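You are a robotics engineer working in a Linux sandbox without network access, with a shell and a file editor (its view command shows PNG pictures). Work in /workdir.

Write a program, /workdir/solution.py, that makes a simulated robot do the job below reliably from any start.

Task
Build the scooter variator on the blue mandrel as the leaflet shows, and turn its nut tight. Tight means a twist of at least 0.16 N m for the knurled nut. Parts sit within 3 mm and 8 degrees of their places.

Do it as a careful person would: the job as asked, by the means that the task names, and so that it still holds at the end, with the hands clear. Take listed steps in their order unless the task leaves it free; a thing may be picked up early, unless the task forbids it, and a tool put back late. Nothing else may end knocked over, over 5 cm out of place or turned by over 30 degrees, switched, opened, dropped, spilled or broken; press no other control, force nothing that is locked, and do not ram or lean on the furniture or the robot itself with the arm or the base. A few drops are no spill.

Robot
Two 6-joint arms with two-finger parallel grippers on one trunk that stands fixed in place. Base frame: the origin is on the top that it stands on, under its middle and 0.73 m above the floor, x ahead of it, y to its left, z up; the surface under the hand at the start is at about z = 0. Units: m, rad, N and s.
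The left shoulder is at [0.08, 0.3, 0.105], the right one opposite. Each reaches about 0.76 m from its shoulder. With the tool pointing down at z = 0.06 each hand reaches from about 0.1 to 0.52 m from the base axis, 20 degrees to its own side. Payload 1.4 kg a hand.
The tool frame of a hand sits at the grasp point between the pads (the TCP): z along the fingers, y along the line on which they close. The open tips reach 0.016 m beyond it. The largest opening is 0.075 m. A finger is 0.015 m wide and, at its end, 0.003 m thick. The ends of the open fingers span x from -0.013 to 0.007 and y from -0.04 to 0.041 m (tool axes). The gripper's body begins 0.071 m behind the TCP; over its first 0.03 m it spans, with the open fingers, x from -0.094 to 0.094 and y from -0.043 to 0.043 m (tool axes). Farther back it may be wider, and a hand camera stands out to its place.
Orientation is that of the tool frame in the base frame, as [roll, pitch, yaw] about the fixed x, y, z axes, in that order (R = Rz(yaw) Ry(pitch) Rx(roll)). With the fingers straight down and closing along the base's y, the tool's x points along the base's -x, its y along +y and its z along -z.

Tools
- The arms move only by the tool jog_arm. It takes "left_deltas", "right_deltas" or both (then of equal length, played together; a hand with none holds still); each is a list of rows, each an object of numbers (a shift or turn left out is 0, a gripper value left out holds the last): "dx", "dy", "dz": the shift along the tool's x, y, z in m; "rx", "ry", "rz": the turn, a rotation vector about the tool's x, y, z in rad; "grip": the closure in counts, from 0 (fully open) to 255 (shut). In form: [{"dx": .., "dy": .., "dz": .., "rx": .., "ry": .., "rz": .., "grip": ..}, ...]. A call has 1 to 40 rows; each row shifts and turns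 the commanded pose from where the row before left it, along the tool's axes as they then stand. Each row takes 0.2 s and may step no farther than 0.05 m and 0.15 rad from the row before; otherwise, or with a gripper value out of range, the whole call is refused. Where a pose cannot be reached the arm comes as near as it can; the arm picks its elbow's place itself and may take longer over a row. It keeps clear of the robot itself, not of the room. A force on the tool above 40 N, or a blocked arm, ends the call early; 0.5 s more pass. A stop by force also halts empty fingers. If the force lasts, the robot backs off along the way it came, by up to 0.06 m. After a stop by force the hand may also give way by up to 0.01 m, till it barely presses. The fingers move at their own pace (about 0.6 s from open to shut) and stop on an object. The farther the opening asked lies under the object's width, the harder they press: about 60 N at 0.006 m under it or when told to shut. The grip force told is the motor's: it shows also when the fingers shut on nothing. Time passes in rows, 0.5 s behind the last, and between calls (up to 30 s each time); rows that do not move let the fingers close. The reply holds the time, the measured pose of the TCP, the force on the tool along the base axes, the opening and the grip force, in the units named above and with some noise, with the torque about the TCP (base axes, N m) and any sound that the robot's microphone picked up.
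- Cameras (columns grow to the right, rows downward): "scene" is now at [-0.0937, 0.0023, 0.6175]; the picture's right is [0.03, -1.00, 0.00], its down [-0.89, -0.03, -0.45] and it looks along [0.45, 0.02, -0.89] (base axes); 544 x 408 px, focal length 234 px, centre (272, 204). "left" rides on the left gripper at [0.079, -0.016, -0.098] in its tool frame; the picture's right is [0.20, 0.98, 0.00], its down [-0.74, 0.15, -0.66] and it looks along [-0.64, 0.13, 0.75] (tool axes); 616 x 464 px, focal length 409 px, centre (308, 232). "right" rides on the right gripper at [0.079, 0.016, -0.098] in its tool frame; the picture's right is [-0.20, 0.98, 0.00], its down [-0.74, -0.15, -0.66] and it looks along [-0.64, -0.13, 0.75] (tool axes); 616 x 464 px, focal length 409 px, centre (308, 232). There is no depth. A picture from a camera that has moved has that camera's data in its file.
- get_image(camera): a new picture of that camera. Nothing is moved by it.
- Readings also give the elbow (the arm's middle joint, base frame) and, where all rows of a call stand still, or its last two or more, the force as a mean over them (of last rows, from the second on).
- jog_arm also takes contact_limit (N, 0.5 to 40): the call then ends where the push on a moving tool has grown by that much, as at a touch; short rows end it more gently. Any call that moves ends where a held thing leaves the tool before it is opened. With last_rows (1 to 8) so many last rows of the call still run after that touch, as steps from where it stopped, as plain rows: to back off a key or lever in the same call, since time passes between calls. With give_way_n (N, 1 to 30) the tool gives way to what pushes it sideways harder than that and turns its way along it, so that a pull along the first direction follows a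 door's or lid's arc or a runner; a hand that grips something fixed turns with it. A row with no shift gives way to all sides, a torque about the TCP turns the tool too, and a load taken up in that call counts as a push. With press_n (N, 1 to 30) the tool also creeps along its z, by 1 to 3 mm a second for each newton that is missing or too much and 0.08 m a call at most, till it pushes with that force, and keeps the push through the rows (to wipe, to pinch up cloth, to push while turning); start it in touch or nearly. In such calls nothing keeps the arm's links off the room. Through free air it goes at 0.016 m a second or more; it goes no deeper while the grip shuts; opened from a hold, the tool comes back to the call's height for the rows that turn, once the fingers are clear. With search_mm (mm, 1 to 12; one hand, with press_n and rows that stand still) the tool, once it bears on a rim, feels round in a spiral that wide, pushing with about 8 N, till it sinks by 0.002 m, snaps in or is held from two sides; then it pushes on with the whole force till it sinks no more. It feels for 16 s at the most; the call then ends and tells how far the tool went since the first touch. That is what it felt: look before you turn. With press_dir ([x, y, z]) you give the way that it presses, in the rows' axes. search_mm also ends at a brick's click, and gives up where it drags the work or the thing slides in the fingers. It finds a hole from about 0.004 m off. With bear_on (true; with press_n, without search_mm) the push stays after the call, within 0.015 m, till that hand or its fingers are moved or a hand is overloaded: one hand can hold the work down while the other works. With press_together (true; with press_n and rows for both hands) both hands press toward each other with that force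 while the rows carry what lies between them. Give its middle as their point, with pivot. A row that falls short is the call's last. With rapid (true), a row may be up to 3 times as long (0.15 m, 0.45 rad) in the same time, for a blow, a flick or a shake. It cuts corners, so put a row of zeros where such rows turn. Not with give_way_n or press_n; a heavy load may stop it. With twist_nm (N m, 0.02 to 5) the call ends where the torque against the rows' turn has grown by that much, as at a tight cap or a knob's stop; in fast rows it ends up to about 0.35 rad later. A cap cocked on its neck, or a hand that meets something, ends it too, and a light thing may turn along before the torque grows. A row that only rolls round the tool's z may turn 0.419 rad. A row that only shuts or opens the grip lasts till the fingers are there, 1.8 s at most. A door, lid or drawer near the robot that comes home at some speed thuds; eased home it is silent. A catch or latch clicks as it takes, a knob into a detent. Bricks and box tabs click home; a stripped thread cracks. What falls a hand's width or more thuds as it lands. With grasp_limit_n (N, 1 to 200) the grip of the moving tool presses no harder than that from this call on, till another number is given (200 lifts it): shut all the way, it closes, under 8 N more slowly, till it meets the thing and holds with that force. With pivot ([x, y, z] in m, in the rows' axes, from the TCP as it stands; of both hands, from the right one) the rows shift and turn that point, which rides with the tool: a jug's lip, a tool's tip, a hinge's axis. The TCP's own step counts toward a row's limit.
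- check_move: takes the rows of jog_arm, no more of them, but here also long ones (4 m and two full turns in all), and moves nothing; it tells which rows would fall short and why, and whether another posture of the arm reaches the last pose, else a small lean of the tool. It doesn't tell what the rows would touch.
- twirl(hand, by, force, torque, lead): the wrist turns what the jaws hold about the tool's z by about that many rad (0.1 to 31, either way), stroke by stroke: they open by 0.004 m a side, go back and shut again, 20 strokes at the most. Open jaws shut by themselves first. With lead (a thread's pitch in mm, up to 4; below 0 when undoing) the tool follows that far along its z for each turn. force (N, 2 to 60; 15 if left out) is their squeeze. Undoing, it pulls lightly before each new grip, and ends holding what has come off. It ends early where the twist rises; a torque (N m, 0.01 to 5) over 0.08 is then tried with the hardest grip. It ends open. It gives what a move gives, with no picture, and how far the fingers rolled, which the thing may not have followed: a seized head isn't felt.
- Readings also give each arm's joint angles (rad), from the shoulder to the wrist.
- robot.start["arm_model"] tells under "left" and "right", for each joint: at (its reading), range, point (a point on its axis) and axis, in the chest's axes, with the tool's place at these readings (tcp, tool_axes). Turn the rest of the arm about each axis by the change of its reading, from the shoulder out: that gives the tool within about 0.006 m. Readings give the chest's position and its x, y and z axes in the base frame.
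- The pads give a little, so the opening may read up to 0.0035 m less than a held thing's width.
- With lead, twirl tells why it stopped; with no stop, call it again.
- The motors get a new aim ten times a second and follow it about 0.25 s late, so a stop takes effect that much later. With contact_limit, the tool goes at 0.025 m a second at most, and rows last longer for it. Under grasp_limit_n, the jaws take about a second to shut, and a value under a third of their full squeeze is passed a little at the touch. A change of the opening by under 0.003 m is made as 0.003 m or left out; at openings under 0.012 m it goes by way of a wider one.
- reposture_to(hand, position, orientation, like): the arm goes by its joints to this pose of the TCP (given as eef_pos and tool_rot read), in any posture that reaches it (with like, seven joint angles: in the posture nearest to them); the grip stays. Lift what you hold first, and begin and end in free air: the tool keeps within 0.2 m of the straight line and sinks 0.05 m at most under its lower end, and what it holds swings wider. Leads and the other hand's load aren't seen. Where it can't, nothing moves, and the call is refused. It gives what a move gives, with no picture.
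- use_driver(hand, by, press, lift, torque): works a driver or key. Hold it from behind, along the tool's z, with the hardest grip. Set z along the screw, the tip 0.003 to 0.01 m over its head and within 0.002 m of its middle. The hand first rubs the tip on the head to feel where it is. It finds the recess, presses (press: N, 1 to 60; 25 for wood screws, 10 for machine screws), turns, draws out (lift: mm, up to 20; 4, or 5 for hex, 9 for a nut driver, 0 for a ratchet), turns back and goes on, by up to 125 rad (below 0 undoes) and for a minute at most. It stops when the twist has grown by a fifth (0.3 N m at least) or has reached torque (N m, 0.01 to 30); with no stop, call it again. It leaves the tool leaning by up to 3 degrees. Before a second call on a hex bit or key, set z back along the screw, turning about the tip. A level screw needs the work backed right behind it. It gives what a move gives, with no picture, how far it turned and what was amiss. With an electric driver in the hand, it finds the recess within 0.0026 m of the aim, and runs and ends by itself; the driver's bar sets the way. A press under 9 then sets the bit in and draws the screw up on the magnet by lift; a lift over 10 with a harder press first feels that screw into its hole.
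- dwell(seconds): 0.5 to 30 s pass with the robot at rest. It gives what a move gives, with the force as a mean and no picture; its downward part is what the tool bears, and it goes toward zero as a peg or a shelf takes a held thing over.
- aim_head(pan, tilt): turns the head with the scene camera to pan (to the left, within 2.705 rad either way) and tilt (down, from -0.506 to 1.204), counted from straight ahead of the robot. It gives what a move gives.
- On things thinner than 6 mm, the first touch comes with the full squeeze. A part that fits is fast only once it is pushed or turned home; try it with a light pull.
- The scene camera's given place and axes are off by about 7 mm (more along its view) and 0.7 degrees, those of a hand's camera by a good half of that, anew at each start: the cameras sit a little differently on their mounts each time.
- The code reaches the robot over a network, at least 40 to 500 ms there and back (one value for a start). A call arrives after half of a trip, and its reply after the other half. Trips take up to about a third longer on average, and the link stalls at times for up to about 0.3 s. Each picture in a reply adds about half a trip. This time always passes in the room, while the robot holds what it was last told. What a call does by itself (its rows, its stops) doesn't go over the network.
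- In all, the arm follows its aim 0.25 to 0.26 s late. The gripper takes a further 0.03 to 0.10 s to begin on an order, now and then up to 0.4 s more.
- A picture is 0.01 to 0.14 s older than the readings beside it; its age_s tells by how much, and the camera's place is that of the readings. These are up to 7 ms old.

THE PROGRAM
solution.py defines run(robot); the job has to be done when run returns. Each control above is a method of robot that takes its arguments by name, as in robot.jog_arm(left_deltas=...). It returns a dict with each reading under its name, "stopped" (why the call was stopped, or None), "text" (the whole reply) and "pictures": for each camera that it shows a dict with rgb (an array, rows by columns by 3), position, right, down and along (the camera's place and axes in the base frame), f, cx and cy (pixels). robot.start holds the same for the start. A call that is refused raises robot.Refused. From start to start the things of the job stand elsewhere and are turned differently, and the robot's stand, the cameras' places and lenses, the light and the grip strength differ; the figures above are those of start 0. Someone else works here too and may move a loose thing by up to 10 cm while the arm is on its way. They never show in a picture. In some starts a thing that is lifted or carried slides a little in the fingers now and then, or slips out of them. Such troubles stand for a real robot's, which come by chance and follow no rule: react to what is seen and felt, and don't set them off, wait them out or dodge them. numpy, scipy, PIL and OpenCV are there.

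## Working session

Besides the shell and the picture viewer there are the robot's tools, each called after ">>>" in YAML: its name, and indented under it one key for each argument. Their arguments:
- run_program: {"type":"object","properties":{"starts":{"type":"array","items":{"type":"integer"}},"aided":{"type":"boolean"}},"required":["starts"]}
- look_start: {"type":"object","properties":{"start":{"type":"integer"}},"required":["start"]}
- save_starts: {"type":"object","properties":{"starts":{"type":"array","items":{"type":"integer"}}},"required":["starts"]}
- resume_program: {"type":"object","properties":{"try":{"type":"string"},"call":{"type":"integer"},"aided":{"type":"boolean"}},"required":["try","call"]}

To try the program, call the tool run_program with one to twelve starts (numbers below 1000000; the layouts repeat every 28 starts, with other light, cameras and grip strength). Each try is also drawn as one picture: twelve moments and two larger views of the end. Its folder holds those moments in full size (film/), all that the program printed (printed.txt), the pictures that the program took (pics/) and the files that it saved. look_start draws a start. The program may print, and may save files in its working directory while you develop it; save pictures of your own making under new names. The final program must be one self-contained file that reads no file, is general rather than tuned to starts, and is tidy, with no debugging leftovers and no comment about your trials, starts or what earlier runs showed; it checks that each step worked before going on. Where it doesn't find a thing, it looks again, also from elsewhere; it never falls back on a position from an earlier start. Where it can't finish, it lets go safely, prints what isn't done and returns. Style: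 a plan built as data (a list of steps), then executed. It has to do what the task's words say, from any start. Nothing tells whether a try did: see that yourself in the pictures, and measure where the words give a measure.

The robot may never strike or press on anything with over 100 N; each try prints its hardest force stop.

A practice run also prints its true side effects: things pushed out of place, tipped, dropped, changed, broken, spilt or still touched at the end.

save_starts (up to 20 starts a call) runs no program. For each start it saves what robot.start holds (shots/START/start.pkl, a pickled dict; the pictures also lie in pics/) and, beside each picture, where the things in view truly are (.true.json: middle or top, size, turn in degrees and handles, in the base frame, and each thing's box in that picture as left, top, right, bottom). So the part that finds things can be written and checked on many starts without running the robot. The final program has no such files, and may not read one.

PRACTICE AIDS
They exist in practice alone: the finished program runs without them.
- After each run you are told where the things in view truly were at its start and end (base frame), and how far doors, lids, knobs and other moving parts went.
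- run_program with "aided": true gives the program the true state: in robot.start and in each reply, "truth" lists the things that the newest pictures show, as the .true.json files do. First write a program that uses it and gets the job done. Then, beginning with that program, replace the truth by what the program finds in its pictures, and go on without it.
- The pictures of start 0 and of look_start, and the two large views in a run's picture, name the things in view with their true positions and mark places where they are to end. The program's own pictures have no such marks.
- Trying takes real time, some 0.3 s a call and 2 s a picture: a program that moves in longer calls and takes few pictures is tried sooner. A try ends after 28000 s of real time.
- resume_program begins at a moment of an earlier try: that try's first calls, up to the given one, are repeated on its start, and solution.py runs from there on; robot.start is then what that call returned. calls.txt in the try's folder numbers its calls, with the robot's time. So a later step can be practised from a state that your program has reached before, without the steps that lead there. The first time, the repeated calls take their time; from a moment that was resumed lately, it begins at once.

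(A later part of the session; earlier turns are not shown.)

```bash
cd /workdir; wc -l src/*.py; ls runs | tail -30; cat src/k_job.py
```

```text
  139 src/a_geom.py
  132 src/b_shape.py
  126 src/c_kinds.py
  273 src/d_arm.py
  136 src/e_view.py
  113 src/f_calib.py
   91 src/g_fit.py
  187 src/h_bench.py
   19 src/head.py
   74 src/i_survey.py
  100 src/j_plan.py
  475 src/k_job.py
   30 src/z_plan.py
 1895 total
008_start27
008_start5
008_start8
008_start9
009_start15
010_start11
010_start2
011_start0
011_start11
011_start13
011_start17
011_start2
011_start23
011_start5
011_start8
011_start9
012_start11
012_start13
012_start17
012_start2
012_start22
012_start5
012_start9
013_start11
013_start13
013_start17
013_start2
013_start22
013_start5
013_start9
# ---------------------------------------------------------------- the job

SEATS = {FIXED_PULLEY: 0.0333, SHIM: 0.0543, BOSS: 0.0583, SLIDING_PULLEY: 0.0543, RAMP_PLATE: 0.0873, SPACER: 0.1053,
         NUT: 0.1153}
THREAD_LEAD = 1.5 * MM / (2 * np.pi)
ROLLER_SEAT, SLIDE_SEAT = Pose([0.028, 0.0075, 0.023], SIDEWAYS), Pose([0.036, 0, 0.0325])


class Lost(Trouble):
    """A part is not where it was thought to be."""

    def __init__(self, part, what):
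        super().__init__(f'the {part.kind.name} {what}')
        self.part = part


def alike(kind, poses):
    """All the poses that look like these."""
    both = Pose.stack(poses)[:, None] @ kind.likenesses
    return Pose(both.p.reshape(-1, 3), both.R.reshape(-1, 3, 3))


def nearest_alike(kind, poses, pose):
    """The pose that looks like one of these and differs least from the given one."""
    options = alike(kind, poses)
    best = options[np.argmin(norm(options.p - pose.p)[:] * 30 - (options.R * pose.R).sum((1, 2)))]
    return best if kind.period else best @ spin(log(best.R.T @ pose.R)[2])


class Job:
    def __init__(self, robot):
        self.robot, self.bench = robot, Bench()
        self.arms = self.left, self.right = Arm(robot, 'left'), Arm(robot, 'right')
        self.mandrel = self.surveyed = None

    # ------------------------------------------------ finding things

    def survey(self):
        """Calibrates the arms, finds all the parts and maps the rest of the bench."""
        guess = mandrel_side([self.robot.start['pictures']['scene']])
        for arm in self.arms:
            arm.rise()
            find_fingers(arm, [self.robot.start['pictures'][arm.name], arm.picture()])
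            arm.grip(0)
            arm.park(unknown_bench(guess or 0.0))
        if cached(self): return  #DEV
        middle = mandrel_side([self.robot.start['pictures']['scene'],
                               self.robot.get_image(camera='scene')['pictures']['scene']]) or 0.2
        views, obstacles = [], unknown_bench(middle)
        for arm in self.arms:
            own = tour(arm, survey_stops(arm, middle, obstacles), obstacles)
            arm.park(obstacles)
            arm.bench_tint = bench_tint(own, middle) if own else None
            for view in own:
                view.bench_tint = arm.bench_tint
            views += own
        grid, matches = Grid((-0.05, middle - 0.45), (0.72, 0.85), 2 * MM), matched_features(views)
        calibrate(self.arms, views, matches)
        self.bench.take_stock(views, grid)
        calibrate(self.arms, views, np.r_[matches, self.bench.matched_parts(views)])
        self.bench.refit(views)
        self.bench.take_stock(views, grid, rare=True)
        if self.bench.missing():
            raise Trouble('not found: ' + ', '.join(kind.name for kind in self.bench.missing()))
        self.bench.add_rests(views, grid)
        self.bench.map_clutter(views, Grid((-0.1, middle - 0.55), (0.8, 1.05), 6 * MM))
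        dump('cache', (self.arms, self.bench))  #DEV
        self.begin()

    def begin(self):
        self.mandrel, = self.bench.all(MANDREL)
        self.mandrel.fitted, self.surveyed = True, Pose(self.mandrel.pose.p * [1, 1, 0])
        self.mandrel.pose = self.surveyed

    def stack(self):
        return [part for part in self.bench.parts if part.fitted]

    def see_part(self, part, view, turns=None):
        """Corrects a loose part's pose from a close picture."""
        kind, shape, screens = part.kind, part.kind.shape, self.bench.screens(part)
        level = kind.settled(part.pose).raised(part.support())
        if turns is None:
            round_on_top = kind is FIXED_PULLEY or not kind.period and abs(level.R[2, 2]) > 0.5
            turns = np.array([0] if round_on_top else [0, -1, 1]) * min(10 * DEG, 3 * MM / shape.radius)
        start = search(shape, [level.turned(turn, part.middle) for turn in turns], [view], 6 * MM, screens)[0][1]
        found = fit(shape, start, [view], freedom((3, 3, 1.2), (0.5, 0.5, 10 * (len(turns) > 1))), screens)
        show('part', view, part, found, screens)  #DEV
        if found.score < 0.3:
            raise Lost(part, 'is no longer in its place')
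        part.pose = found.pose

    def see_fins(self, part):
        """Finds how the fixed pulley is turned; its fins show only from the side."""
        q = flat_view(self.left, part.middle, self.bench.obstacles())
        if q is not None:
            self.left.travel(q, self.bench.obstacles())
            self.see_part(part, self.left.look(), np.arange(-12, 12, 1.5) * DEG)

    def see_hold(self, arm, view, first=False):
        """Corrects the pose of the held part in the hand, where the picture shows enough of it."""
        part, shape, screens = arm.held, arm.held.kind.shape, self.bench.screens(arm.held)
        part.pose = guess = view.tool @ arm.in_hand
        if len(visible_edges(shape, guess, view, screens)[0]) < 0.6 * len(visible_edges(shape, guess, view, ())[0]):
            return
        swings = part.kind.period or abs(arm.in_hand.R[1, 2]) < 0.7
        free = freedom((1.5, 0.3, 1.5), (1.5, 5 * bool(swings), 1.5), view.tool.R)
        found = fit(shape, guess, [view], free, screens, (5, 4, 3, 2, 2, 1.5))
        if first or found.score < 0.8 * part.score:
            poses = [nudge_about(guess, np.r_[0, 0, 0, view.tool.R[:, 1] * turn * DEG], view.tool(TIPS))
                     for turn in ((0, -5, 5, -10, 10, -16, 16, -24, 24) if swings else (0,))]
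            for _, pose in search(shape, poses, [view], 5 * MM, screens, view.tool.R.T[::2])[:3]:
                other = fit(shape, pose, [view], free, screens, (5, 4, 3, 2, 2, 1.5))
                found = other if other.score > 1.1 * found.score else found
        show('hold', view, part, found, screens, guess)  #DEV
        if found.score > 0.3:
            part.pose, part.score, arm.in_hand = found.pose, found.score, view.tool.inv() @ found.pose

    def see_stack(self, view, before=None):
        """Moves the mandrel and all that is on it to where this picture has them; a part may be before them."""
        base, turning = self.mandrel.pose, bool(self.bench.all(SLIDING_PULLEY, True))
        group = Group([(part.kind.shape, base.inv() @ part.pose) for part in self.stack()])
        screens = [(before.kind.shape, before.pose)] if before else []
        start = search(group, [base @ spin(turn * DEG) for turn in (0, -3, 3, -6, 6)[:1 + 4 * turning]],
                       [view], 5 * MM, screens)[0][1]
        guess = self.surveyed @ spin(start.yaw)
        found = fit(group, start, [view], freedom((2, 2, 1.5), (0.6, 0.6, 3 * turning)), screens, guess=guess)
        show('stack', view, group, found, screens, self.surveyed @ spin(base.yaw))  #DEV
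        if found.score < 0.25:
            raise Trouble('the mandrel is not seen')
        self.surveyed = self.surveyed.shifted(0.3 * (found.pose(group.middle) - guess(group.middle)) * [1, 1, 0])
        for part in self.stack() + [before] * (before is not None and before is not view.arm.held):
            part.pose = found.pose @ base.inv() @ part.pose

    def see_seated(self, part, view):
        """Makes sure that the part sits where it was put, and counts it to the stack."""
        self.see_stack(view, part)
        shape, screens = part.kind.shape, [(other.kind.shape, other.pose) for other in self.stack()]
        found = fit(shape, part.pose, [view], freedom((1, 1, 2), (2, 2, 3)), screens, (6, 4, 3, 2, 2, 1.5))
        show('seated', view, part, found, screens)  #DEV
        if part.kind.period:
            part.pose = part.pose @ spin(log(part.pose.R.T @ found.pose.R)[2] * (part.kind is not SLIDE))
        part.fitted = True

    # ------------------------------------------------ handling things

    def travel(self, arm, tool):
        arm.travel(arm.joints(tool), self.bench.obstacles(arm.held))

    def pick(self, arm, part, plan):
        """Looks at the part from just outside its grip, takes it and lifts it."""
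        kind, tool = part.kind, plan.pick.tool
        on_part, outside, arm.width = part.pose.inv() @ tool, entry(tool, kind), plan.grip.width
        arm.grip(arm.width + OPENING)
        self.travel(arm, tool.shifted(outside))
        for attempt in range(3):
            arm.settle(tool.shifted(outside), side=outside, anew=attempt == 0)
            self.see_part(part, arm.look())
            tool = part.pose @ on_part
            error = tool.shifted(outside) - arm.pose()
            if norm(error[:2]) < 2.5 * MM and norm(error[3:]) < 3 * DEG:
                break
        if kind is FIXED_PULLEY:
            tool = tool @ Pose([2 * MM, 0, 0])
        arm.go_straight(tool, 8 * MM, learn=0.3)
        note('at grip', (tool - arm.pose()) * 1e3)  #DEV
        arm.settle(tool, (1.5 * MM, 1.5 * MM), tries=3, side=outside)
        note('at grip', (tool - arm.pose()) * 1e3)  #DEV
        if norm(tool(TIPS) - arm.pose()(TIPS)) > 4 * MM:
            arm.go_straight(tool.shifted(outside))
            raise Trouble(f'something is in the way at the {kind.name}')
        arm.grip(0)
        meant, got, middle = on_part.inv(), arm.pose().inv() @ part.pose, kind.shape.middle
        twist = np.r_[got(middle) - meant(middle), (got - meant)[3:]] * [1, 0, 1, 0, 1, 0]
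        arm.held, arm.in_hand = part, nudge_about(meant, twist, meant(middle))
        note('gap', round(arm.gap * 1e3, 1), arm.width * 1e3)  #DEV
        arm.go_straight(arm.pose().raised(35 * MM), 7 * MM, learn=0.5)
        if not arm.width - 5 * MM < arm.gap < arm.width + 4 * MM:
            raise Lost(part, 'was missed')
        self.see_hold(arm, arm.look(), first=True)

    def place_for_held(self, arm, goal, planned):
        """How to put the held part down: as it was planned or, failing that, in any other way."""
        grip, obstacles = Grip(arm.in_hand.inv(), arm.width, 0), self.bench.obstacles(arm.held)
        for poses in (Pose.stack([planned]), goal.poses):
            place = plan_place(arm, grip, Goal(poses, goal.lift), obstacles)
            if place.tool:
                return place
        raise Trouble(f'the {arm.held.kind.name} is held askew')

    def let_go(self, arm, lift):
        """Opens the fingers and takes them away."""
        kind, tool = arm.held.kind, arm.pose()
        arm.grip(arm.width + LET_GO)
        arm.held = None
        if kind is FIXED_PULLEY:
            arm.go_straight(tool.shifted(entry(tool, kind)), 7 * MM)
        arm.go_straight(arm.pose().raised(lift), 10 * MM)

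    # ------------------------------------------------ moving parts to better places

    def free_spots(self, part, arm):
        """Roomy places on the bench that this arm and the left one reach well."""
        ground = self.bench.ground
        room = cKDTree(self.bench.obstacles(part)[:, :2]).query(ground)[0] - part.kind.shape.radius
        far = np.array([norm(ground - one.base[:2]) for one in (self.left, arm)])
        cost = (1.5 * fade(room, 0.1, 0.02) + (room < 0.03) * 9 + (abs(far - 0.3) / 0.15).max(0) ** 2
                + 9 * (norm(ground - part.middle[:2]) < 0.03))
        for _ in range(5):
            spot = ground[cost.argmin()]
            cost = cost + 9 * (norm(ground - spot) < 0.05)
            yield spot

    def staging_goals(self, kind, spot):
        """Ways to lay the part there: as it is fitted, so that it tips into that attitude, or any way that is left."""
        outward = bearing(spot - self.left.base[:2])
        yaws = [rot_z(outward + (turn + half) * DEG) for turn in (0, -20, 20, -40, 40) for half in (0, 180)]
        tilts = [exp([*axis, 0]) for axis in ring(14 * DEG, 4)]
        for attitudes in ([yaw @ kind.usual[0] for yaw in yaws],
                          [yaw @ tilt @ kind.usual[0] for yaw in yaws for tilt in tilts],
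                          [yaw @ R for yaw in yaws for R in kind.usual[1:] + kind.rare if R is not OVERTURNED]):
            if attitudes:
                yield Goal(alike(kind, [kind.resting(R, spot) for R in attitudes]), 30 * MM)

    def staging_plan(self, part):
        arms, obstacles = [arm for arm in self.arms if arm.bench_tint is not None], self.bench.obstacles(part)
        for level in range(3):
            options = []
            for arm in arms:
                if can_pick(arm, part.kind, part.pose, obstacles):
                    for spot in self.free_spots(part, arm):
                        goal = next(itertools.islice(self.staging_goals(part.kind, spot), level, None), None)
                        plan = goal and plan_move(arm, part.kind, part.pose, goal, obstacles, 2.5)
                        if plan:
                            options.append((plan.cost + 0.3 * (arm is self.right), arm, plan, goal))
                            break
            if options:
                return min(options, key=lambda option: option[0])[1:]
        return None

    def stage(self, part):
        """Moves a part to where the left arm can take it well; tells whether there was a way to."""
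        found = part.kind is not FIXED_PULLEY and self.staging_plan(part)
        if not found:
            return False
        arm, plan, goal = found
        note('stage', part.kind.name, arm.name, part.kind.grips.index(plan.grip), round(plan.cost, 2), plan.place.spare, part.pose.p * 1e3, plan.place.tool.p * 1e3)  #DEV
        if arm is self.right:
            self.left.park(self.bench.obstacles())
        self.pick(arm, part, plan)
        self.put_down(arm, self.place_for_held(arm, goal, plan.place.tool @ plan.grip.tool.inv()), goal.lift)
        if arm is self.right:
            arm.park(self.bench.obstacles())
        return True

    def put_down(self, arm, place, lift):
        part = arm.held
        self.travel(arm, place.tool.raised(lift))
        arm.go_straight(place.tool.raised(place.spare + 8 * MM), 8 * MM, learn=0.3)
        arm.go_straight(place.tool.raised(place.spare), 4 * MM)
        note('put down', (arm.pose() - place.tool) * 1e3)  #DEV
        pose = arm.pose() @ arm.in_hand
        part.pose, part.staged = part.kind.settled(pose), True
        self.let_go(arm, lift)
        self.see_part(part, arm.look())

    def hindrance(self, part, goal):
        """The loose part that is most in the way of taking this one to its goal."""
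        loose = [other for other in self.bench.parts if other.kind in KIT and not other.fitted and other is not part]
        plan = plan_move(self.left, part.kind, part.pose, goal, self.bench.obstacles(part, *loose))
        if not plan or not loose:
            return None
        q = self.left.joints(plan.pick.tool.shifted(entry(plan.pick.tool, part.kind) / 2))
        return min(loose, key=lambda other: self.left.clearance(q, plan.grip.width + OPENING, other.pose(other.kind.shape.skin)))

    def prepare(self, kind):
        """A loose part of this kind and the plan that takes it to a seat; parts are moved about till there is one."""
        for _ in range(5):
            parts = sorted(self.bench.all(kind, False), key=lambda part: (not part.staged, norm(part.middle - self.left.base)))
            goal = self.goal(kind)
            for part in parts:
                plan = plan_move(self.left, kind, part.pose, goal, self.bench.obstacles(part), 3.0 if part.staged else 1.35)
                if plan:
                    return part, plan
            if not any(self.stage(part) for part in parts):
                for part in parts:
                    part.staged = True
                    if not plan_move(self.left, kind, part.pose, goal, self.bench.obstacles(part)):
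                        other = self.hindrance(part, goal)
                        if other and self.stage(other):
                            break
        raise Trouble(f'there is no way to take the {kind.name} to its place')

    # ------------------------------------------------ building

    def seats(self, kind):
        """The places on the stack that are still free for this kind."""
        pulley, = self.bench.all(SLIDING_PULLEY)
        if kind is ROLLER:
            seats = [pulley.pose @ spin(angle * DEG) @ ROLLER_SEAT for angle in range(30, 360, 60)]
        elif kind is SLIDE:
            seats = [pulley.pose @ spin(angle * DEG) @ SLIDE_SEAT for angle in range(0, 360, 120)]
        else:
            outward = bearing(self.surveyed.p - self.left.base)
            yaws = {SLIDING_PULLEY: (outward, outward + np.pi), RAMP_PLATE: (pulley.pose.yaw,),
                    FIXED_PULLEY: (0, 12 * DEG)}.get(kind, (0,))
            seats = [self.mandrel.pose @ Pose(SEATS[kind] * UP, rot_z(yaw - self.mandrel.pose.yaw)) for yaw in yaws]
        return [seat for seat in seats
                if all(norm(seat(kind.shape.middle) - part.middle) > 10 * MM for part in self.bench.all(kind, True))]

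    def goal(self, kind):
        if kind is NUT:
            seat = self.seats(NUT)[0]
            seat = seat @ spin(bearing(seat.p - self.left.base) + 35 * DEG - seat.yaw)
            return Goal(Pose.stack([seat]), SHAFT_TOP + 8 * MM - SEATS[NUT])
        return Goal(alike(kind, self.seats(kind)), SHAFT_TOP + 8 * MM - SEATS[kind] if kind in SEATS else 33 * MM)

    def above(self, tool, height):
        return tool.shifted(height * self.mandrel.pose.R[:, 2])

    def aim(self, arm, tool, lift, within):
        """Brings the held part over its seat, by pictures that show both; gives the tool's pose at the seat."""
        part, kind = arm.held, arm.held.kind
        for attempt in range(5):
            arm.settle(self.above(tool, lift), within, arm.in_hand(kind.shape.middle), anew=attempt == 0)
            view, wanted = arm.look(), tool @ arm.in_hand
            self.see_hold(arm, view)
            if not kind.large:
                self.see_stack(view, part)
            seat = nearest_alike(kind, self.seats(kind), wanted)
            tool, error = seat @ arm.in_hand.inv(), self.above(seat, lift)(kind.shape.middle) - part.middle
            error, askew = error @ rot_z(-arm.side * arm.q[0]), norm((seat - part.pose)[3:])
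            note('aim', error * 1e3, round(askew / DEG, 1))  #DEV
            if (abs(error[:2]) < within).all() and askew < 2 * DEG:
                break
        return tool

    def lower(self, arm, tool, heights):
        """Lowers the tool through these heights, feeling round where it is held up; gives the height that it gets to."""
        for height in heights:
            arm.go_straight(self.above(tool, height), 5 * MM)
            for radius in (1.0, 2.0, 3.0, 4.0, 0):
                short = (arm.pose().p - tool.p)[2] - height
                note('lower', round(height * 1e3), (arm.pose() - self.above(tool, height)) * 1e3, _R.last['left_contact_force'])  #DEV
                if short < 3 * MM or not radius:
                    break
                if CFG.get('peek'): self.see_hold(arm, arm.look())  #DEV
                press = self.above(tool, max(height - 2 * MM, height + short - 7 * MM))
                arm.follow([arm.joints(press.shifted([*xy, 0])) for xy in [*ring(radius * MM, 10), (0, 0)]])
            if short >= 3 * MM:
                break
            tool = tool.shifted((arm.pose().p - self.above(tool, height).p) * [0.5, 0.5, 0])
        return (arm.pose().p - tool.p)[2]

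    def thread(self, arm, place, lift):
        """Lowers the held ring down the shaft."""
        kind = arm.held.kind
        top = SHAFT_TOP - SEATS[kind] - (9 * MM if kind is FIXED_PULLEY else 0)
        tool = self.aim(arm, place.tool, top + 5 * MM, (0.9 * MM, 0.8 * MM))
        height = self.lower(arm, tool, [*np.arange(top - 7 * MM, place.spare + 3 * MM, -10 * MM), place.spare])
        if height > place.spare + 4 * MM:
            arm.look()  #DEV
            raise Trouble(f'the {kind.name} does not go down the shaft')
        return tool

    def nest(self, arm, place, lift):
        """Lowers the held roller into its pocket, or the held slide onto its post."""
        tool = place.tool
        for _ in range(5):
            tool = self.aim(arm, tool, 18 * MM, (0.8 * MM, 0.6 * MM))
            arm.go_straight(self.above(tool, place.spare), 4 * MM)
            note('nest', round(place.spare * 1e3), (arm.pose() - self.above(tool, place.spare)) * 1e3)  #DEV
            if CFG.get('peek'): self.see_hold(arm, arm.look())  #DEV
            if (arm.pose().p - tool.p)[2] < place.spare + 2.5 * MM:
                return tool
            arm.go_straight(self.above(tool, 22 * MM), 6 * MM)
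        raise Trouble(f'the {arm.held.kind.name} does not go into its place')

    def put_on(self, kind):
        """Takes a part of this kind to its seat on the stack."""
        arm = self.left
        if kind is FIXED_PULLEY:
            self.see_fins(self.bench.all(kind)[0])
        part, plan = self.prepare(kind)
        goal = self.goal(kind)
        note('plan', kind.name, kind.grips.index(plan.grip), round(plan.cost, 2), plan.place.spare, arm.joints(plan.pick.tool), arm.joints(plan.place.tool))  #DEV
        if kind.large:
            arm.grip(plan.grip.width + OPENING)
            self.travel(arm, plan.place.tool.raised(goal.lift))
            arm.settle(plan.place.tool.raised(goal.lift - 4 * MM), tries=1, anew=True)
            self.see_stack(arm.look())
        self.pick(arm, part, plan)
        place = self.place_for_held(arm, goal, plan.place.tool @ plan.grip.tool.inv())
        self.travel(arm, place.tool.raised(goal.lift + 4 * MM))
        tool = (self.thread if kind in SEATS else self.nest)(arm, place, goal.lift)
        part.pose = tool @ arm.in_hand
        self.let_go(arm, 20 * MM)
        self.see_seated(part, arm.look())
        arm.go_straight(arm.pose().raised(max(goal.lift - 20 * MM, 15 * MM)), 14 * MM)

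    # ------------------------------------------------ the nut

    def stroke(self, tool, turn):
        """The joint readings, as far as the arm has them, that take the tool round the shaft (clockwise if turn > 0)."""
        base = self.mandrel.pose
        angles = np.linspace(0, turn, int(abs(turn) / 0.12) + 2)[1:]
        path = self.left.joints(Pose.stack([base @ spin(-a) @ base.inv() @ tool.raised(-a * THREAD_LEAD) for a in angles]))
        return list(path[:np.argmax(np.r_[self.left.leeway(path), -1] < 0.06)])

    def turning_grip(self):
        """The tool's pose on the seated nut from which it can be turned best."""
        seat = self.mandrel.pose @ Pose(SEATS[NUT] * UP, rot_z(bearing(self.surveyed.p - self.left.base) - self.mandrel.pose.yaw))
        options = [(seat @ spin(angle * DEG) @ grip.tool, angle * DEG, grip.cost) for grip in NUT.grips[:12:2]
                   for angle in range(70, 19, -10)]

        def worth(option):
            tool, angle, cost = option
            return min(len(self.stroke(tool.raised(lift), angle + 70 * DEG)) for lift in (0, 20 * MM)) - 5 * cost

        return max(options, key=worth)[0]

    def start_nut(self):
        """Sets the nut on the thread and turns it in by a stroke."""
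        arm, goal = self.left, self.goal(NUT)
        part, plan = self.prepare(NUT)
        self.pick(arm, part, plan)
        place = self.place_for_held(arm, goal, plan.place.tool @ plan.grip.tool.inv())
        self.travel(arm, place.tool.raised(goal.lift + 4 * MM))
        tool = self.aim(arm, place.tool, SHAFT_TOP + 5 * MM - SEATS[NUT], (0.8 * MM, 0.7 * MM))
        height = self.lower(arm, tool, [10 * MM])
        arm.follow(self.stroke(self.above(tool, height - 5 * MM), 100 * DEG))
        note('first stroke', (arm.pose().p - tool.p) * 1e3, _R.last['left_contact_force'], _R.last['left_ft_torque'])  #DEV
        here = arm.pose()
        arm.go_straight(here.raised(7 * MM), 3 * MM)
        note('pull', (arm.pose().p - here.p) * 1e3, _R.last['left_contact_force'])  #DEV
        arm.go_straight(here.raised(-2 * MM), 3 * MM)
        part.pose = self.above(tool @ arm.in_hand, height)
        self.let_go(arm, 20 * MM)
        self.see_nut(arm.look())

    def see_nut(self, view):
        """How high over its seat the nut is on the shaft."""
        nut, = self.bench.all(NUT)
        self.see_stack(view, nut)
        seat = self.seats(NUT)[0]
        screens = [(part.kind.shape, part.pose) for part in self.stack()]
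        start = search(NUT.shape, [self.above(seat, height * MM) for height in range(-2, 18, 2)], [view], 0.6 * MM, screens)[0][1]
        found = fit(NUT.shape, start, [view], freedom((0.3, 0.3, 3), (1, 1, 0)), screens)
        show('nut', view, nut, found, screens, seat)  #DEV
        if found.score < 0.25:
            raise Lost(nut, 'is not on the shaft')
        nut.pose = found.pose
        return (found.pose.p - seat.p)[2]

    def tighten(self):
        arm = self.left
        arm.grip(NUT.grips[0].width + 16 * MM)
        height = (self.bench.all(NUT)[0].pose.p - self.seats(NUT)[0].p)[2]
        self.travel(arm, self.above(self.turning_grip(), height + 20 * MM))
        for count in range(CFG.get('strokes', 40)):
            if count % 3 == 0:
                height = self.see_nut(arm.look())
                grip = self.turning_grip()
            tool = self.above(grip, height)
            arm.settle(tool, (1.5 * MM, 1.5 * MM), tries=2) if count else arm.go_straight(tool)
            arm.grip(0, grasp_limit_n=CFG.get('squeeze', 15))
            path = self.stroke(tool, 140 * DEG)
            try:
                reply = arm.follow(path, twist_nm=0.3)
            except Trouble as trouble:
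                note(trouble, _R.last['text'])  #DEV
                reply = _R.last  #DEV
            note('stroke', count, len(path), round(arm.gap * 1e3, 1), (arm.pose() - arm.pose(path[-1])) * 1e3, reply['left_contact_force'], reply['left_ft_torque'], reply['left_grasp_force'])  #DEV
            arm.grip(NUT.grips[0].width + 16 * MM)
            done = int(np.argmin([abs(q - arm.q).max() for q in path]))
            arm.follow(path[:done][::-1] + [arm.joints(tool)])
```

```bash
cd /workdir; cat src/d_arm.py src/dev.py src/z_plan.py
```

```text
# ---------------------------------------------------------------- the arms

JOINTS_LOW = np.array([-2.583, -1.536, 0.035, -1.536, 0.25, -2.059])
JOINTS_HIGH = np.array([3.019, 2.059, 3.054, 1.536, 2.89, 2.059])
UPPER_ARM, FOREARM, FOREARM_BEND, WRIST_LINK = 0.264, np.hypot(0.245, 0.06), np.arctan2(0.06, 0.245), 0.074
WRIST_TO_TCP = np.array([0.044, 0.0, 0.1663])
JOINT_PLAY = np.array([0.007, 0.017, 0.018, 0.021, 0.019, 0.014])
SAG = np.array([[0, 5, 0, 0, 0, 0], [0, 2.8, 3.2, 0, 0, 0], [0, 1.4, 1.7, 4.5, 0, 0]]) * 1e-3
WIDEST = 0.075

TIPS = np.array([0.0, 0.0, 0.012])
FINGER_TIP = Hull(block((-6.7, 7.1), (0, 2), (15.5,)), block((-28, 7.3), (0, 6.3), (-13.5,)))
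FINGER = Hull(block((-28, 7.3), (0, 6.3), (-13.5,)), block((-62, 7.4), (1, 22.5), (-52,)),
              block((-80, 7.4), (2, 25), (-71,)))
HAND = [Hull(block((-94, 8), (-46, 46), (-100, -71))), Hull(drum(35, (-200, -100), -44, 8)),
        Hull(block((-15, 102), (-32, 32), (-125, -92)))]


def sag(q):
    """How far the joints give under the arm's weight."""
    return np.sin(np.cumsum(q[..., 1:4], -1) - [0, FOREARM_BEND, 0]) @ SAG


class Arm:
    """One arm: its kinematics, corrected by the calibration, and moves that make up for the joints' friction."""

    def __init__(self, robot, name):
        self.robot, self.name = robot, name
        self.side = 1 if name == 'left' else -1
        self.base = np.array([0.06, 0.3 * self.side, 0.0])
        self.offsets, self.shift = np.zeros(6), np.zeros(3)
        self.lag = np.array([-JOINT_PLAY, JOINT_PLAY])
        self.read(robot.start)
        self.command, self.first_joints = self.q, self.q
        self.given_mount = self.nominal(self.q).inv() @ camera_pose(robot.start['pictures'][name])
        self.mount = self.rough_mount = self.given_mount
        self.bench_tint = None
        self.held = self.in_hand = self.width = None

    def links(self, q):
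        """The places of the shoulder, the elbow, the forearm's end and the wrist."""
        angles = np.array([q[1], q[1] + q[2] - FOREARM_BEND, q[1] + q[2] + q[3]])
        lengths = np.array([UPPER_ARM, FOREARM, WRIST_LINK])
        r, z = np.cumsum([0.02, *lengths * np.sin(angles)]), np.cumsum([0.105, *lengths * np.cos(angles)])
        return self.base + np.c_[r * np.cos(q[0]), -self.side * r * np.sin(q[0]), z]

    def nominal(self, q):
        R = (rot_z(-self.side * q[0]) @ rot_y(q[1] + q[2] + q[3] - np.pi) @ rot_x(self.side * (q[4] - np.pi / 2))
             @ rot_z(self.side * q[5]) @ DOWN)
        return Pose(self.links(q)[-1] + R @ WRIST_TO_TCP, R)

    def nominal_joints(self, pose):
        """The joint angles for a pose or an array of poses; NaN where the arm is too short."""
        wrist = pose.p - pose.R @ WRIST_TO_TCP - self.base
        heading = bearing(wrist)
        c, s, axes = np.cos(heading)[..., None], np.sin(heading)[..., None], pose.R @ DOWN
        ahead, aside = c * axes[..., 0, :] + s * axes[..., 1, :], c * axes[..., 1, :] - s * axes[..., 0, :]
        pitch = np.arctan2(ahead[..., 2], axes[..., 2, 2]) + np.pi
        r = norm(wrist[..., :2]) - 0.02 - WRIST_LINK * np.sin(pitch)
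        z = wrist[..., 2] - 0.105 - WRIST_LINK * np.cos(pitch)
        cosine = (r * r + z * z - UPPER_ARM ** 2 - FOREARM ** 2) / (2 * UPPER_ARM * FOREARM)
        bend = np.arccos(np.where(abs(cosine) < 0.97, cosine, np.nan))
        shoulder = np.arctan2(r, z) - np.arctan2(FOREARM * np.sin(bend), UPPER_ARM + FOREARM * np.cos(bend))
        elbow = bend + FOREARM_BEND
        return np.stack([-self.side * heading, shoulder, elbow, pitch - shoulder - elbow,
                         np.pi / 2 - self.side * np.arcsin(np.clip(aside[..., 2], -1, 1)),
                         self.side * np.arctan2(aside[..., 0], aside[..., 1])], -1)

    def pose(self, q=None):
        """Where the tool truly is at these readings."""
        q = self.q if q is None else q
        return self.nominal(q + self.offsets + sag(q)).shifted(self.shift)

    def joints(self, pose):
        q = self.nominal_joints(pose.shifted(-self.shift)) - self.offsets
        return q - sag(q)

    @staticmethod
    def leeway(q):
        """How far the joints are from their limits, less their play; negative where they cannot go."""
        return np.nan_to_num((np.minimum(q - JOINTS_LOW, JOINTS_HIGH - q) - JOINT_PLAY).min(-1), nan=-1.0)

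    def read(self, reply):
        self.reading = Pose(reply[self.name + '_eef_pos'],
                            Rotation.from_euler('xyz', reply[self.name + '_tool_rot']).as_matrix())
        self.q, self.gap = self.nominal_joints(self.reading), reply[self.name + '_finger_gap']

    def rows(self, commands):
        """Rows of jog_arm that lead through these joint commands, and the command at the end of each."""
        rows, ends, last = [], [], self.command
        for command in commands:
            for count in itertools.count(1):
                between = np.linspace(last, command, count + 1)
                steps = [self.nominal(a).inv() @ self.nominal(b) - Pose() for a, b in zip(between, between[1:])]
                if all(norm(step[:3]) < 0.048 and norm(step[3:]) < 0.145 for step in steps):
                    break
            rows += [dict(zip(('dx', 'dy', 'dz', 'rx', 'ry', 'rz'), step.tolist())) for step in steps]
            ends += list(between[1:])
            last = command
        return rows, ends

    def send(self, commands, **options):
        rows, ends = self.rows(commands)
        for first in range(0, len(rows), 40):
            reply = self.robot.jog_arm(**{self.name + '_deltas': rows[first:first + 40]}, **options)
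            self.read(reply)
            self.command = ends[first:first + 40][-1]
            if reply['stopped'] or 'out of reach' in reply['text']:
                self.regain_command(reply)
                raise Trouble(f"the {self.name} arm stopped: {reply['stopped'] or 'out of reach'}")
        return reply

    def regain_command(self, reply):
        """After a call that ended early, makes the commanded pose a known one again."""
        self.command = self.q
        if 'commanded pose is now' not in reply['text']:
            try:
                self.read(self.robot.reposture_to(hand=self.name, position=self.reading.p.tolist(),
                                                  orientation=reply[self.name + '_tool_rot']))
            except self.robot.Refused:
                pass

    def commands(self, path):
        """Commands that lead each joint by its lag, in the way that it has to go, and these ways."""
        commands, command, ways, last = [], self.command, np.zeros(6), self.q
        for q in path:
            moving = abs(q - last) > 0.0006
            ways, last = np.where(moving, np.sign(q - last), ways), np.where(moving, q, last)
            command = np.where(moving, q + self.lag[(ways > 0).astype(int), range(6)], command)
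            commands.append(np.clip(command, JOINTS_LOW + 0.004, JOINTS_HIGH - 0.004))
        return commands, ways

    def follow(self, path, learn=0.0, rest=2, **options):
        """Moves through these joint readings; a short move through free air may teach the lags."""
        commands, ways = self.commands(path)
        before = self.q, self.command, self.lag.copy()  #DEV
        reply = self.send(commands + commands[-1:] * rest, **options)
        joints(sys._getframe(1).f_code.co_name, self, before, path, commands, ways, learn)  #DEV
        rising = (ways > 0).astype(int)
        surprise = learn * abs(ways) * np.clip(self.command - self.q - self.lag[rising, range(6)], -0.015, 0.015)
        self.lag += np.where([ways < 0, ways > 0], surprise, 0.5 * surprise)
        return reply

    def line(self, goal, step):
        """The joint readings along a straight way to the goal."""
        here = self.pose()
        twist = goal - here
        count = int(max(norm(twist[:3]) / step, norm(twist[3:]) / 0.08)) + 1
        path = self.joints(Pose.stack([here.nudged(twist * k / count) for k in range(1, count + 1)]))
        if self.leeway(path).min() < -0.03:
            raise Trouble(f'the {self.name} arm cannot reach')
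        return list(path)

    def go_straight(self, goal, step=10 * MM, **options):
        return self.follow(self.line(goal, step), **options)

    def settle(self, goal, within=(1.2 * MM, 1.2 * MM), point=TIPS, tries=6, side=UP, anew=False):
        """Lands the joints that are off, again and again, till a point of the tool reads as at the goal.

        The joints stick and slip, so each backs off and comes anew, as the tool comes from that side.
        The tolerances are those along the arm and across it.
        """
        q = self.joints(goal)
        if self.leeway(q) < -0.03:
            raise Trouble(f'the {self.name} arm cannot reach')
        descent = np.nan_to_num(q - self.joints(goal.shifted(6 * MM * unit(side))))
        ways = np.where(abs(descent) > 1e-3, np.sign(descent), 1)
        for attempt in range(tries):
            error = (goal(point) - self.pose()(point)) @ rot_z(-self.side * q[0])
            askew = (abs(q - self.q) > 0.012) | (anew and attempt == 0)
            along, across = abs(error[0]) > within[0] or abs(error[2]) > 1.5 * MM, abs(error[1]) > within[1]
            off = askew | np.array([across, along, along, along, across, across])
            if not off.any():
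                break
            back = np.where(off, q - ways * np.maximum(abs(descent), 0.01), self.q)
            self.follow([back, back, np.where(off, q, self.q)], 0.7 if attempt == 0 else 0.35)

    def grip(self, gap, **options):
        counts = int(np.clip(round(255 * (1 - gap / WIDEST)), 0, 255))
        self.read(self.robot.jog_arm(**{self.name + '_deltas': [{'grip': counts}]}, **options))

    def picture(self):
        return self.robot.get_image(camera=self.name)['pictures'][self.name]

    def look(self):
        view = View(self.picture(), self)
        joints('look', self, view.q)  #DEV
        self.q = view.q
        return view

    def clearance(self, q, gap, obstacles, load=None):
        """The room, up to 30 mm, between the obstacle points or the bench and the arm with its load (hull, in hand)."""
        tool = self.pose(q)
        near = (obstacles - tool.p) @ tool.R
        near = near[(near[:, 2] < (0.14 if load else 0.046)) & (abs(near[:, :2]) < 0.135).all(1)]
        beside = near[(abs(near[:, 1]) < gap / 2 + 0.055) & (near[:, 0] < 0.037) & (near[:, 2] < 0.046)]
        beside[:, 1] = abs(beside[:, 1]) - gap / 2
        behind = near[near[:, 2] < -0.04]
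        rooms = [30 * MM]
        for hull, points, allowance, reach in ([(FINGER_TIP, beside, 0, gap / 2), (FINGER, beside, 0.7 * MM, gap / 2)]
                                               + [(hull, behind, 4 * MM, 0) for hull in HAND]):
            lowest = tool.p[2] + min((hull.corners * [1, side, 1] + [0, side * reach, 0]).dot(tool.R[2]).min()
                                     for side in (1, -1))
            rooms.append(min(hull.distance(points), lowest) - allowance)
        if load:
            hull, in_hand = load
            rooms += [hull.distance(in_hand.inv()(near)), (tool @ in_hand)(hull.corners)[:, 2].min()]
        links = self.links(q + self.offsets)[1:] + self.shift
        high = obstacles[obstacles[:, 2] > links[:, 2].min() - 0.07]
        return min(rooms + [min(distance_to_line(high, a, b), b[2]) - 0.04 for a, b in zip(links, links[1:])])

    def load(self):
        return self.held and (self.held.kind.shape.hull, self.in_hand)

    def sweep(self, a, b, step):
        """Joint readings from a to b, no more than about a step apart at any point of the hand."""
        poses = [self.pose(q) for q in np.linspace(a, b, 5)]
        length = sum(max(norm((y - x)[:3]), 0.27 * norm((y - x)[3:])) for x, y in zip(poses, poses[1:]))
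        return list(np.linspace(a, b, int(length / step) + 2)[1:])

    def detours(self, a, b):
        """Lists of joint readings to pass on the way from a to b, the plainest first."""
        def lifted(q, by):
            return np.clip(q - by * np.array([0, 1, -0.25, 0, 0, 0]), JOINTS_LOW + 0.1, JOINTS_HIGH - 0.1)

        yield []
        for by in (0.15, 0.3, 0.5, 0.8):
            yield from ([lifted((a + b) / 2, 1.5 * by)], [lifted(a, by)], [lifted(b, by)],
                        [lifted(a, by), lifted(b, by)])
        chance = np.random.default_rng(0)
        for _ in range(150):
            yield [lifted(q + chance.normal(0, 0.25, 6), chance.uniform(0, 0.9)) for q in (a, b)]

    def travel(self, goal, obstacles, room=18 * MM):
        """Goes to these joint readings on a way that keeps clear of the obstacles."""
        ends = [(self.pose(q), self.clearance(q, self.gap, obstacles, self.load())) for q in (self.q, goal)]

        def is_clear(q):
            here = self.pose(q)
            need = min(room, *(has - 1.5 * MM + 0.12 * norm(here.p - end.p) for end, has in ends))
            return self.clearance(q, self.gap, obstacles, self.load()) >= need

        for vias in self.detours(self.q, goal):
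            legs = list(zip([self.q] + vias, vias + [goal]))
            if all(is_clear(q) for a, b in legs for q in self.sweep(a, b, 15 * MM)):
                path = [q for a, b in legs for q in self.sweep(a, b, 34 * MM) + [b]]
                path[-2] = 0.8 * path[-1] + 0.2 * (path[-3] if len(path) > 2 else self.q)
                rows = self.rows(self.commands(path)[0])[0]
                if 'every row' in self.robot.check_move(**{self.name + '_deltas': rows[:40]})['text']:
                    return self.follow(path, rest=3)
        raise Trouble(f'the {self.name} arm finds no free way')

    def posture(self, heading, radius, height, lean):
        """The joint readings for a tool that leans outward at this place."""
        return self.joints(Pose(self.base + rot_z(heading) @ [radius, 0, height], rot_z(heading) @ rot_y(-lean) @ DOWN))

    def rise(self):
        """Lifts the hand straight up from where it starts."""
        out = self.pose().p - self.base
        self.go_straight(self.pose(self.posture(bearing(out), norm(out[:2]), 0.24, 35 * DEG)), 20 * MM)

    def park(self, obstacles):
        self.travel(self.posture(self.side * 50 * DEG, 0.27, 0.3, 40 * DEG), obstacles)

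    def viewpoint(self, target, distance, heading, tilt, roll):
        """The joint readings at which the camera sees the target past the fingers, along a ray tilted from plumb."""
        ray = unit(self.mount.R @ [0, -0.27, 1])
        across = unit(np.cross(ray, [1, 0, 0]))
        in_tool = np.c_[np.cross(across, ray), across, ray]
        ahead = bearing(target - self.base)
        in_room = rot_z(ahead + heading) @ rot_y(-tilt) @ rot_z(roll - heading) @ DOWN
        R = in_room @ in_tool.T
        return self.joints(Pose(target - distance * in_room[:, 2] - R @ self.mount.p, R))
# ---------------------------------------------------------------- the plan

Step = namedtuple('Step', 'name action arguments')

PLAN = [
    Step('find the parts', Job.survey, ()),
    Step('put on the fixed pulley', Job.put_on, (FIXED_PULLEY,)),
    Step('put on the shim', Job.put_on, (SHIM,)),
    Step('put on the boss', Job.put_on, (BOSS,)),
    Step('put on the sliding pulley', Job.put_on, (SLIDING_PULLEY,)),
    *(Step(f'put in roller {number} of 6', Job.put_on, (ROLLER,)) for number in range(1, 7)),
    Step('put on the ramp plate', Job.put_on, (RAMP_PLATE,)),
    *(Step(f'put on slide {number} of 3', Job.put_on, (SLIDE,)) for number in range(1, 4)),
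    Step('put on the spacer', Job.put_on, (SPACER,)),
    Step('start the nut', Job.start_nut, ()),
    Step('turn the nut tight', Job.tighten, ()),
]


def run(robot):
    job = Job(robot)
    for number, step in enumerate(PLAN):
        job = checkpoint(job, number)  #DEV
        if job is None: return  #DEV
        if number < job.first: continue  #DEV
        try:
            step.action(job, *step.arguments)
        except Trouble as trouble:
            print(f'{step.name}: {trouble}')
            returncat: src/dev.py: No such file or directory
```

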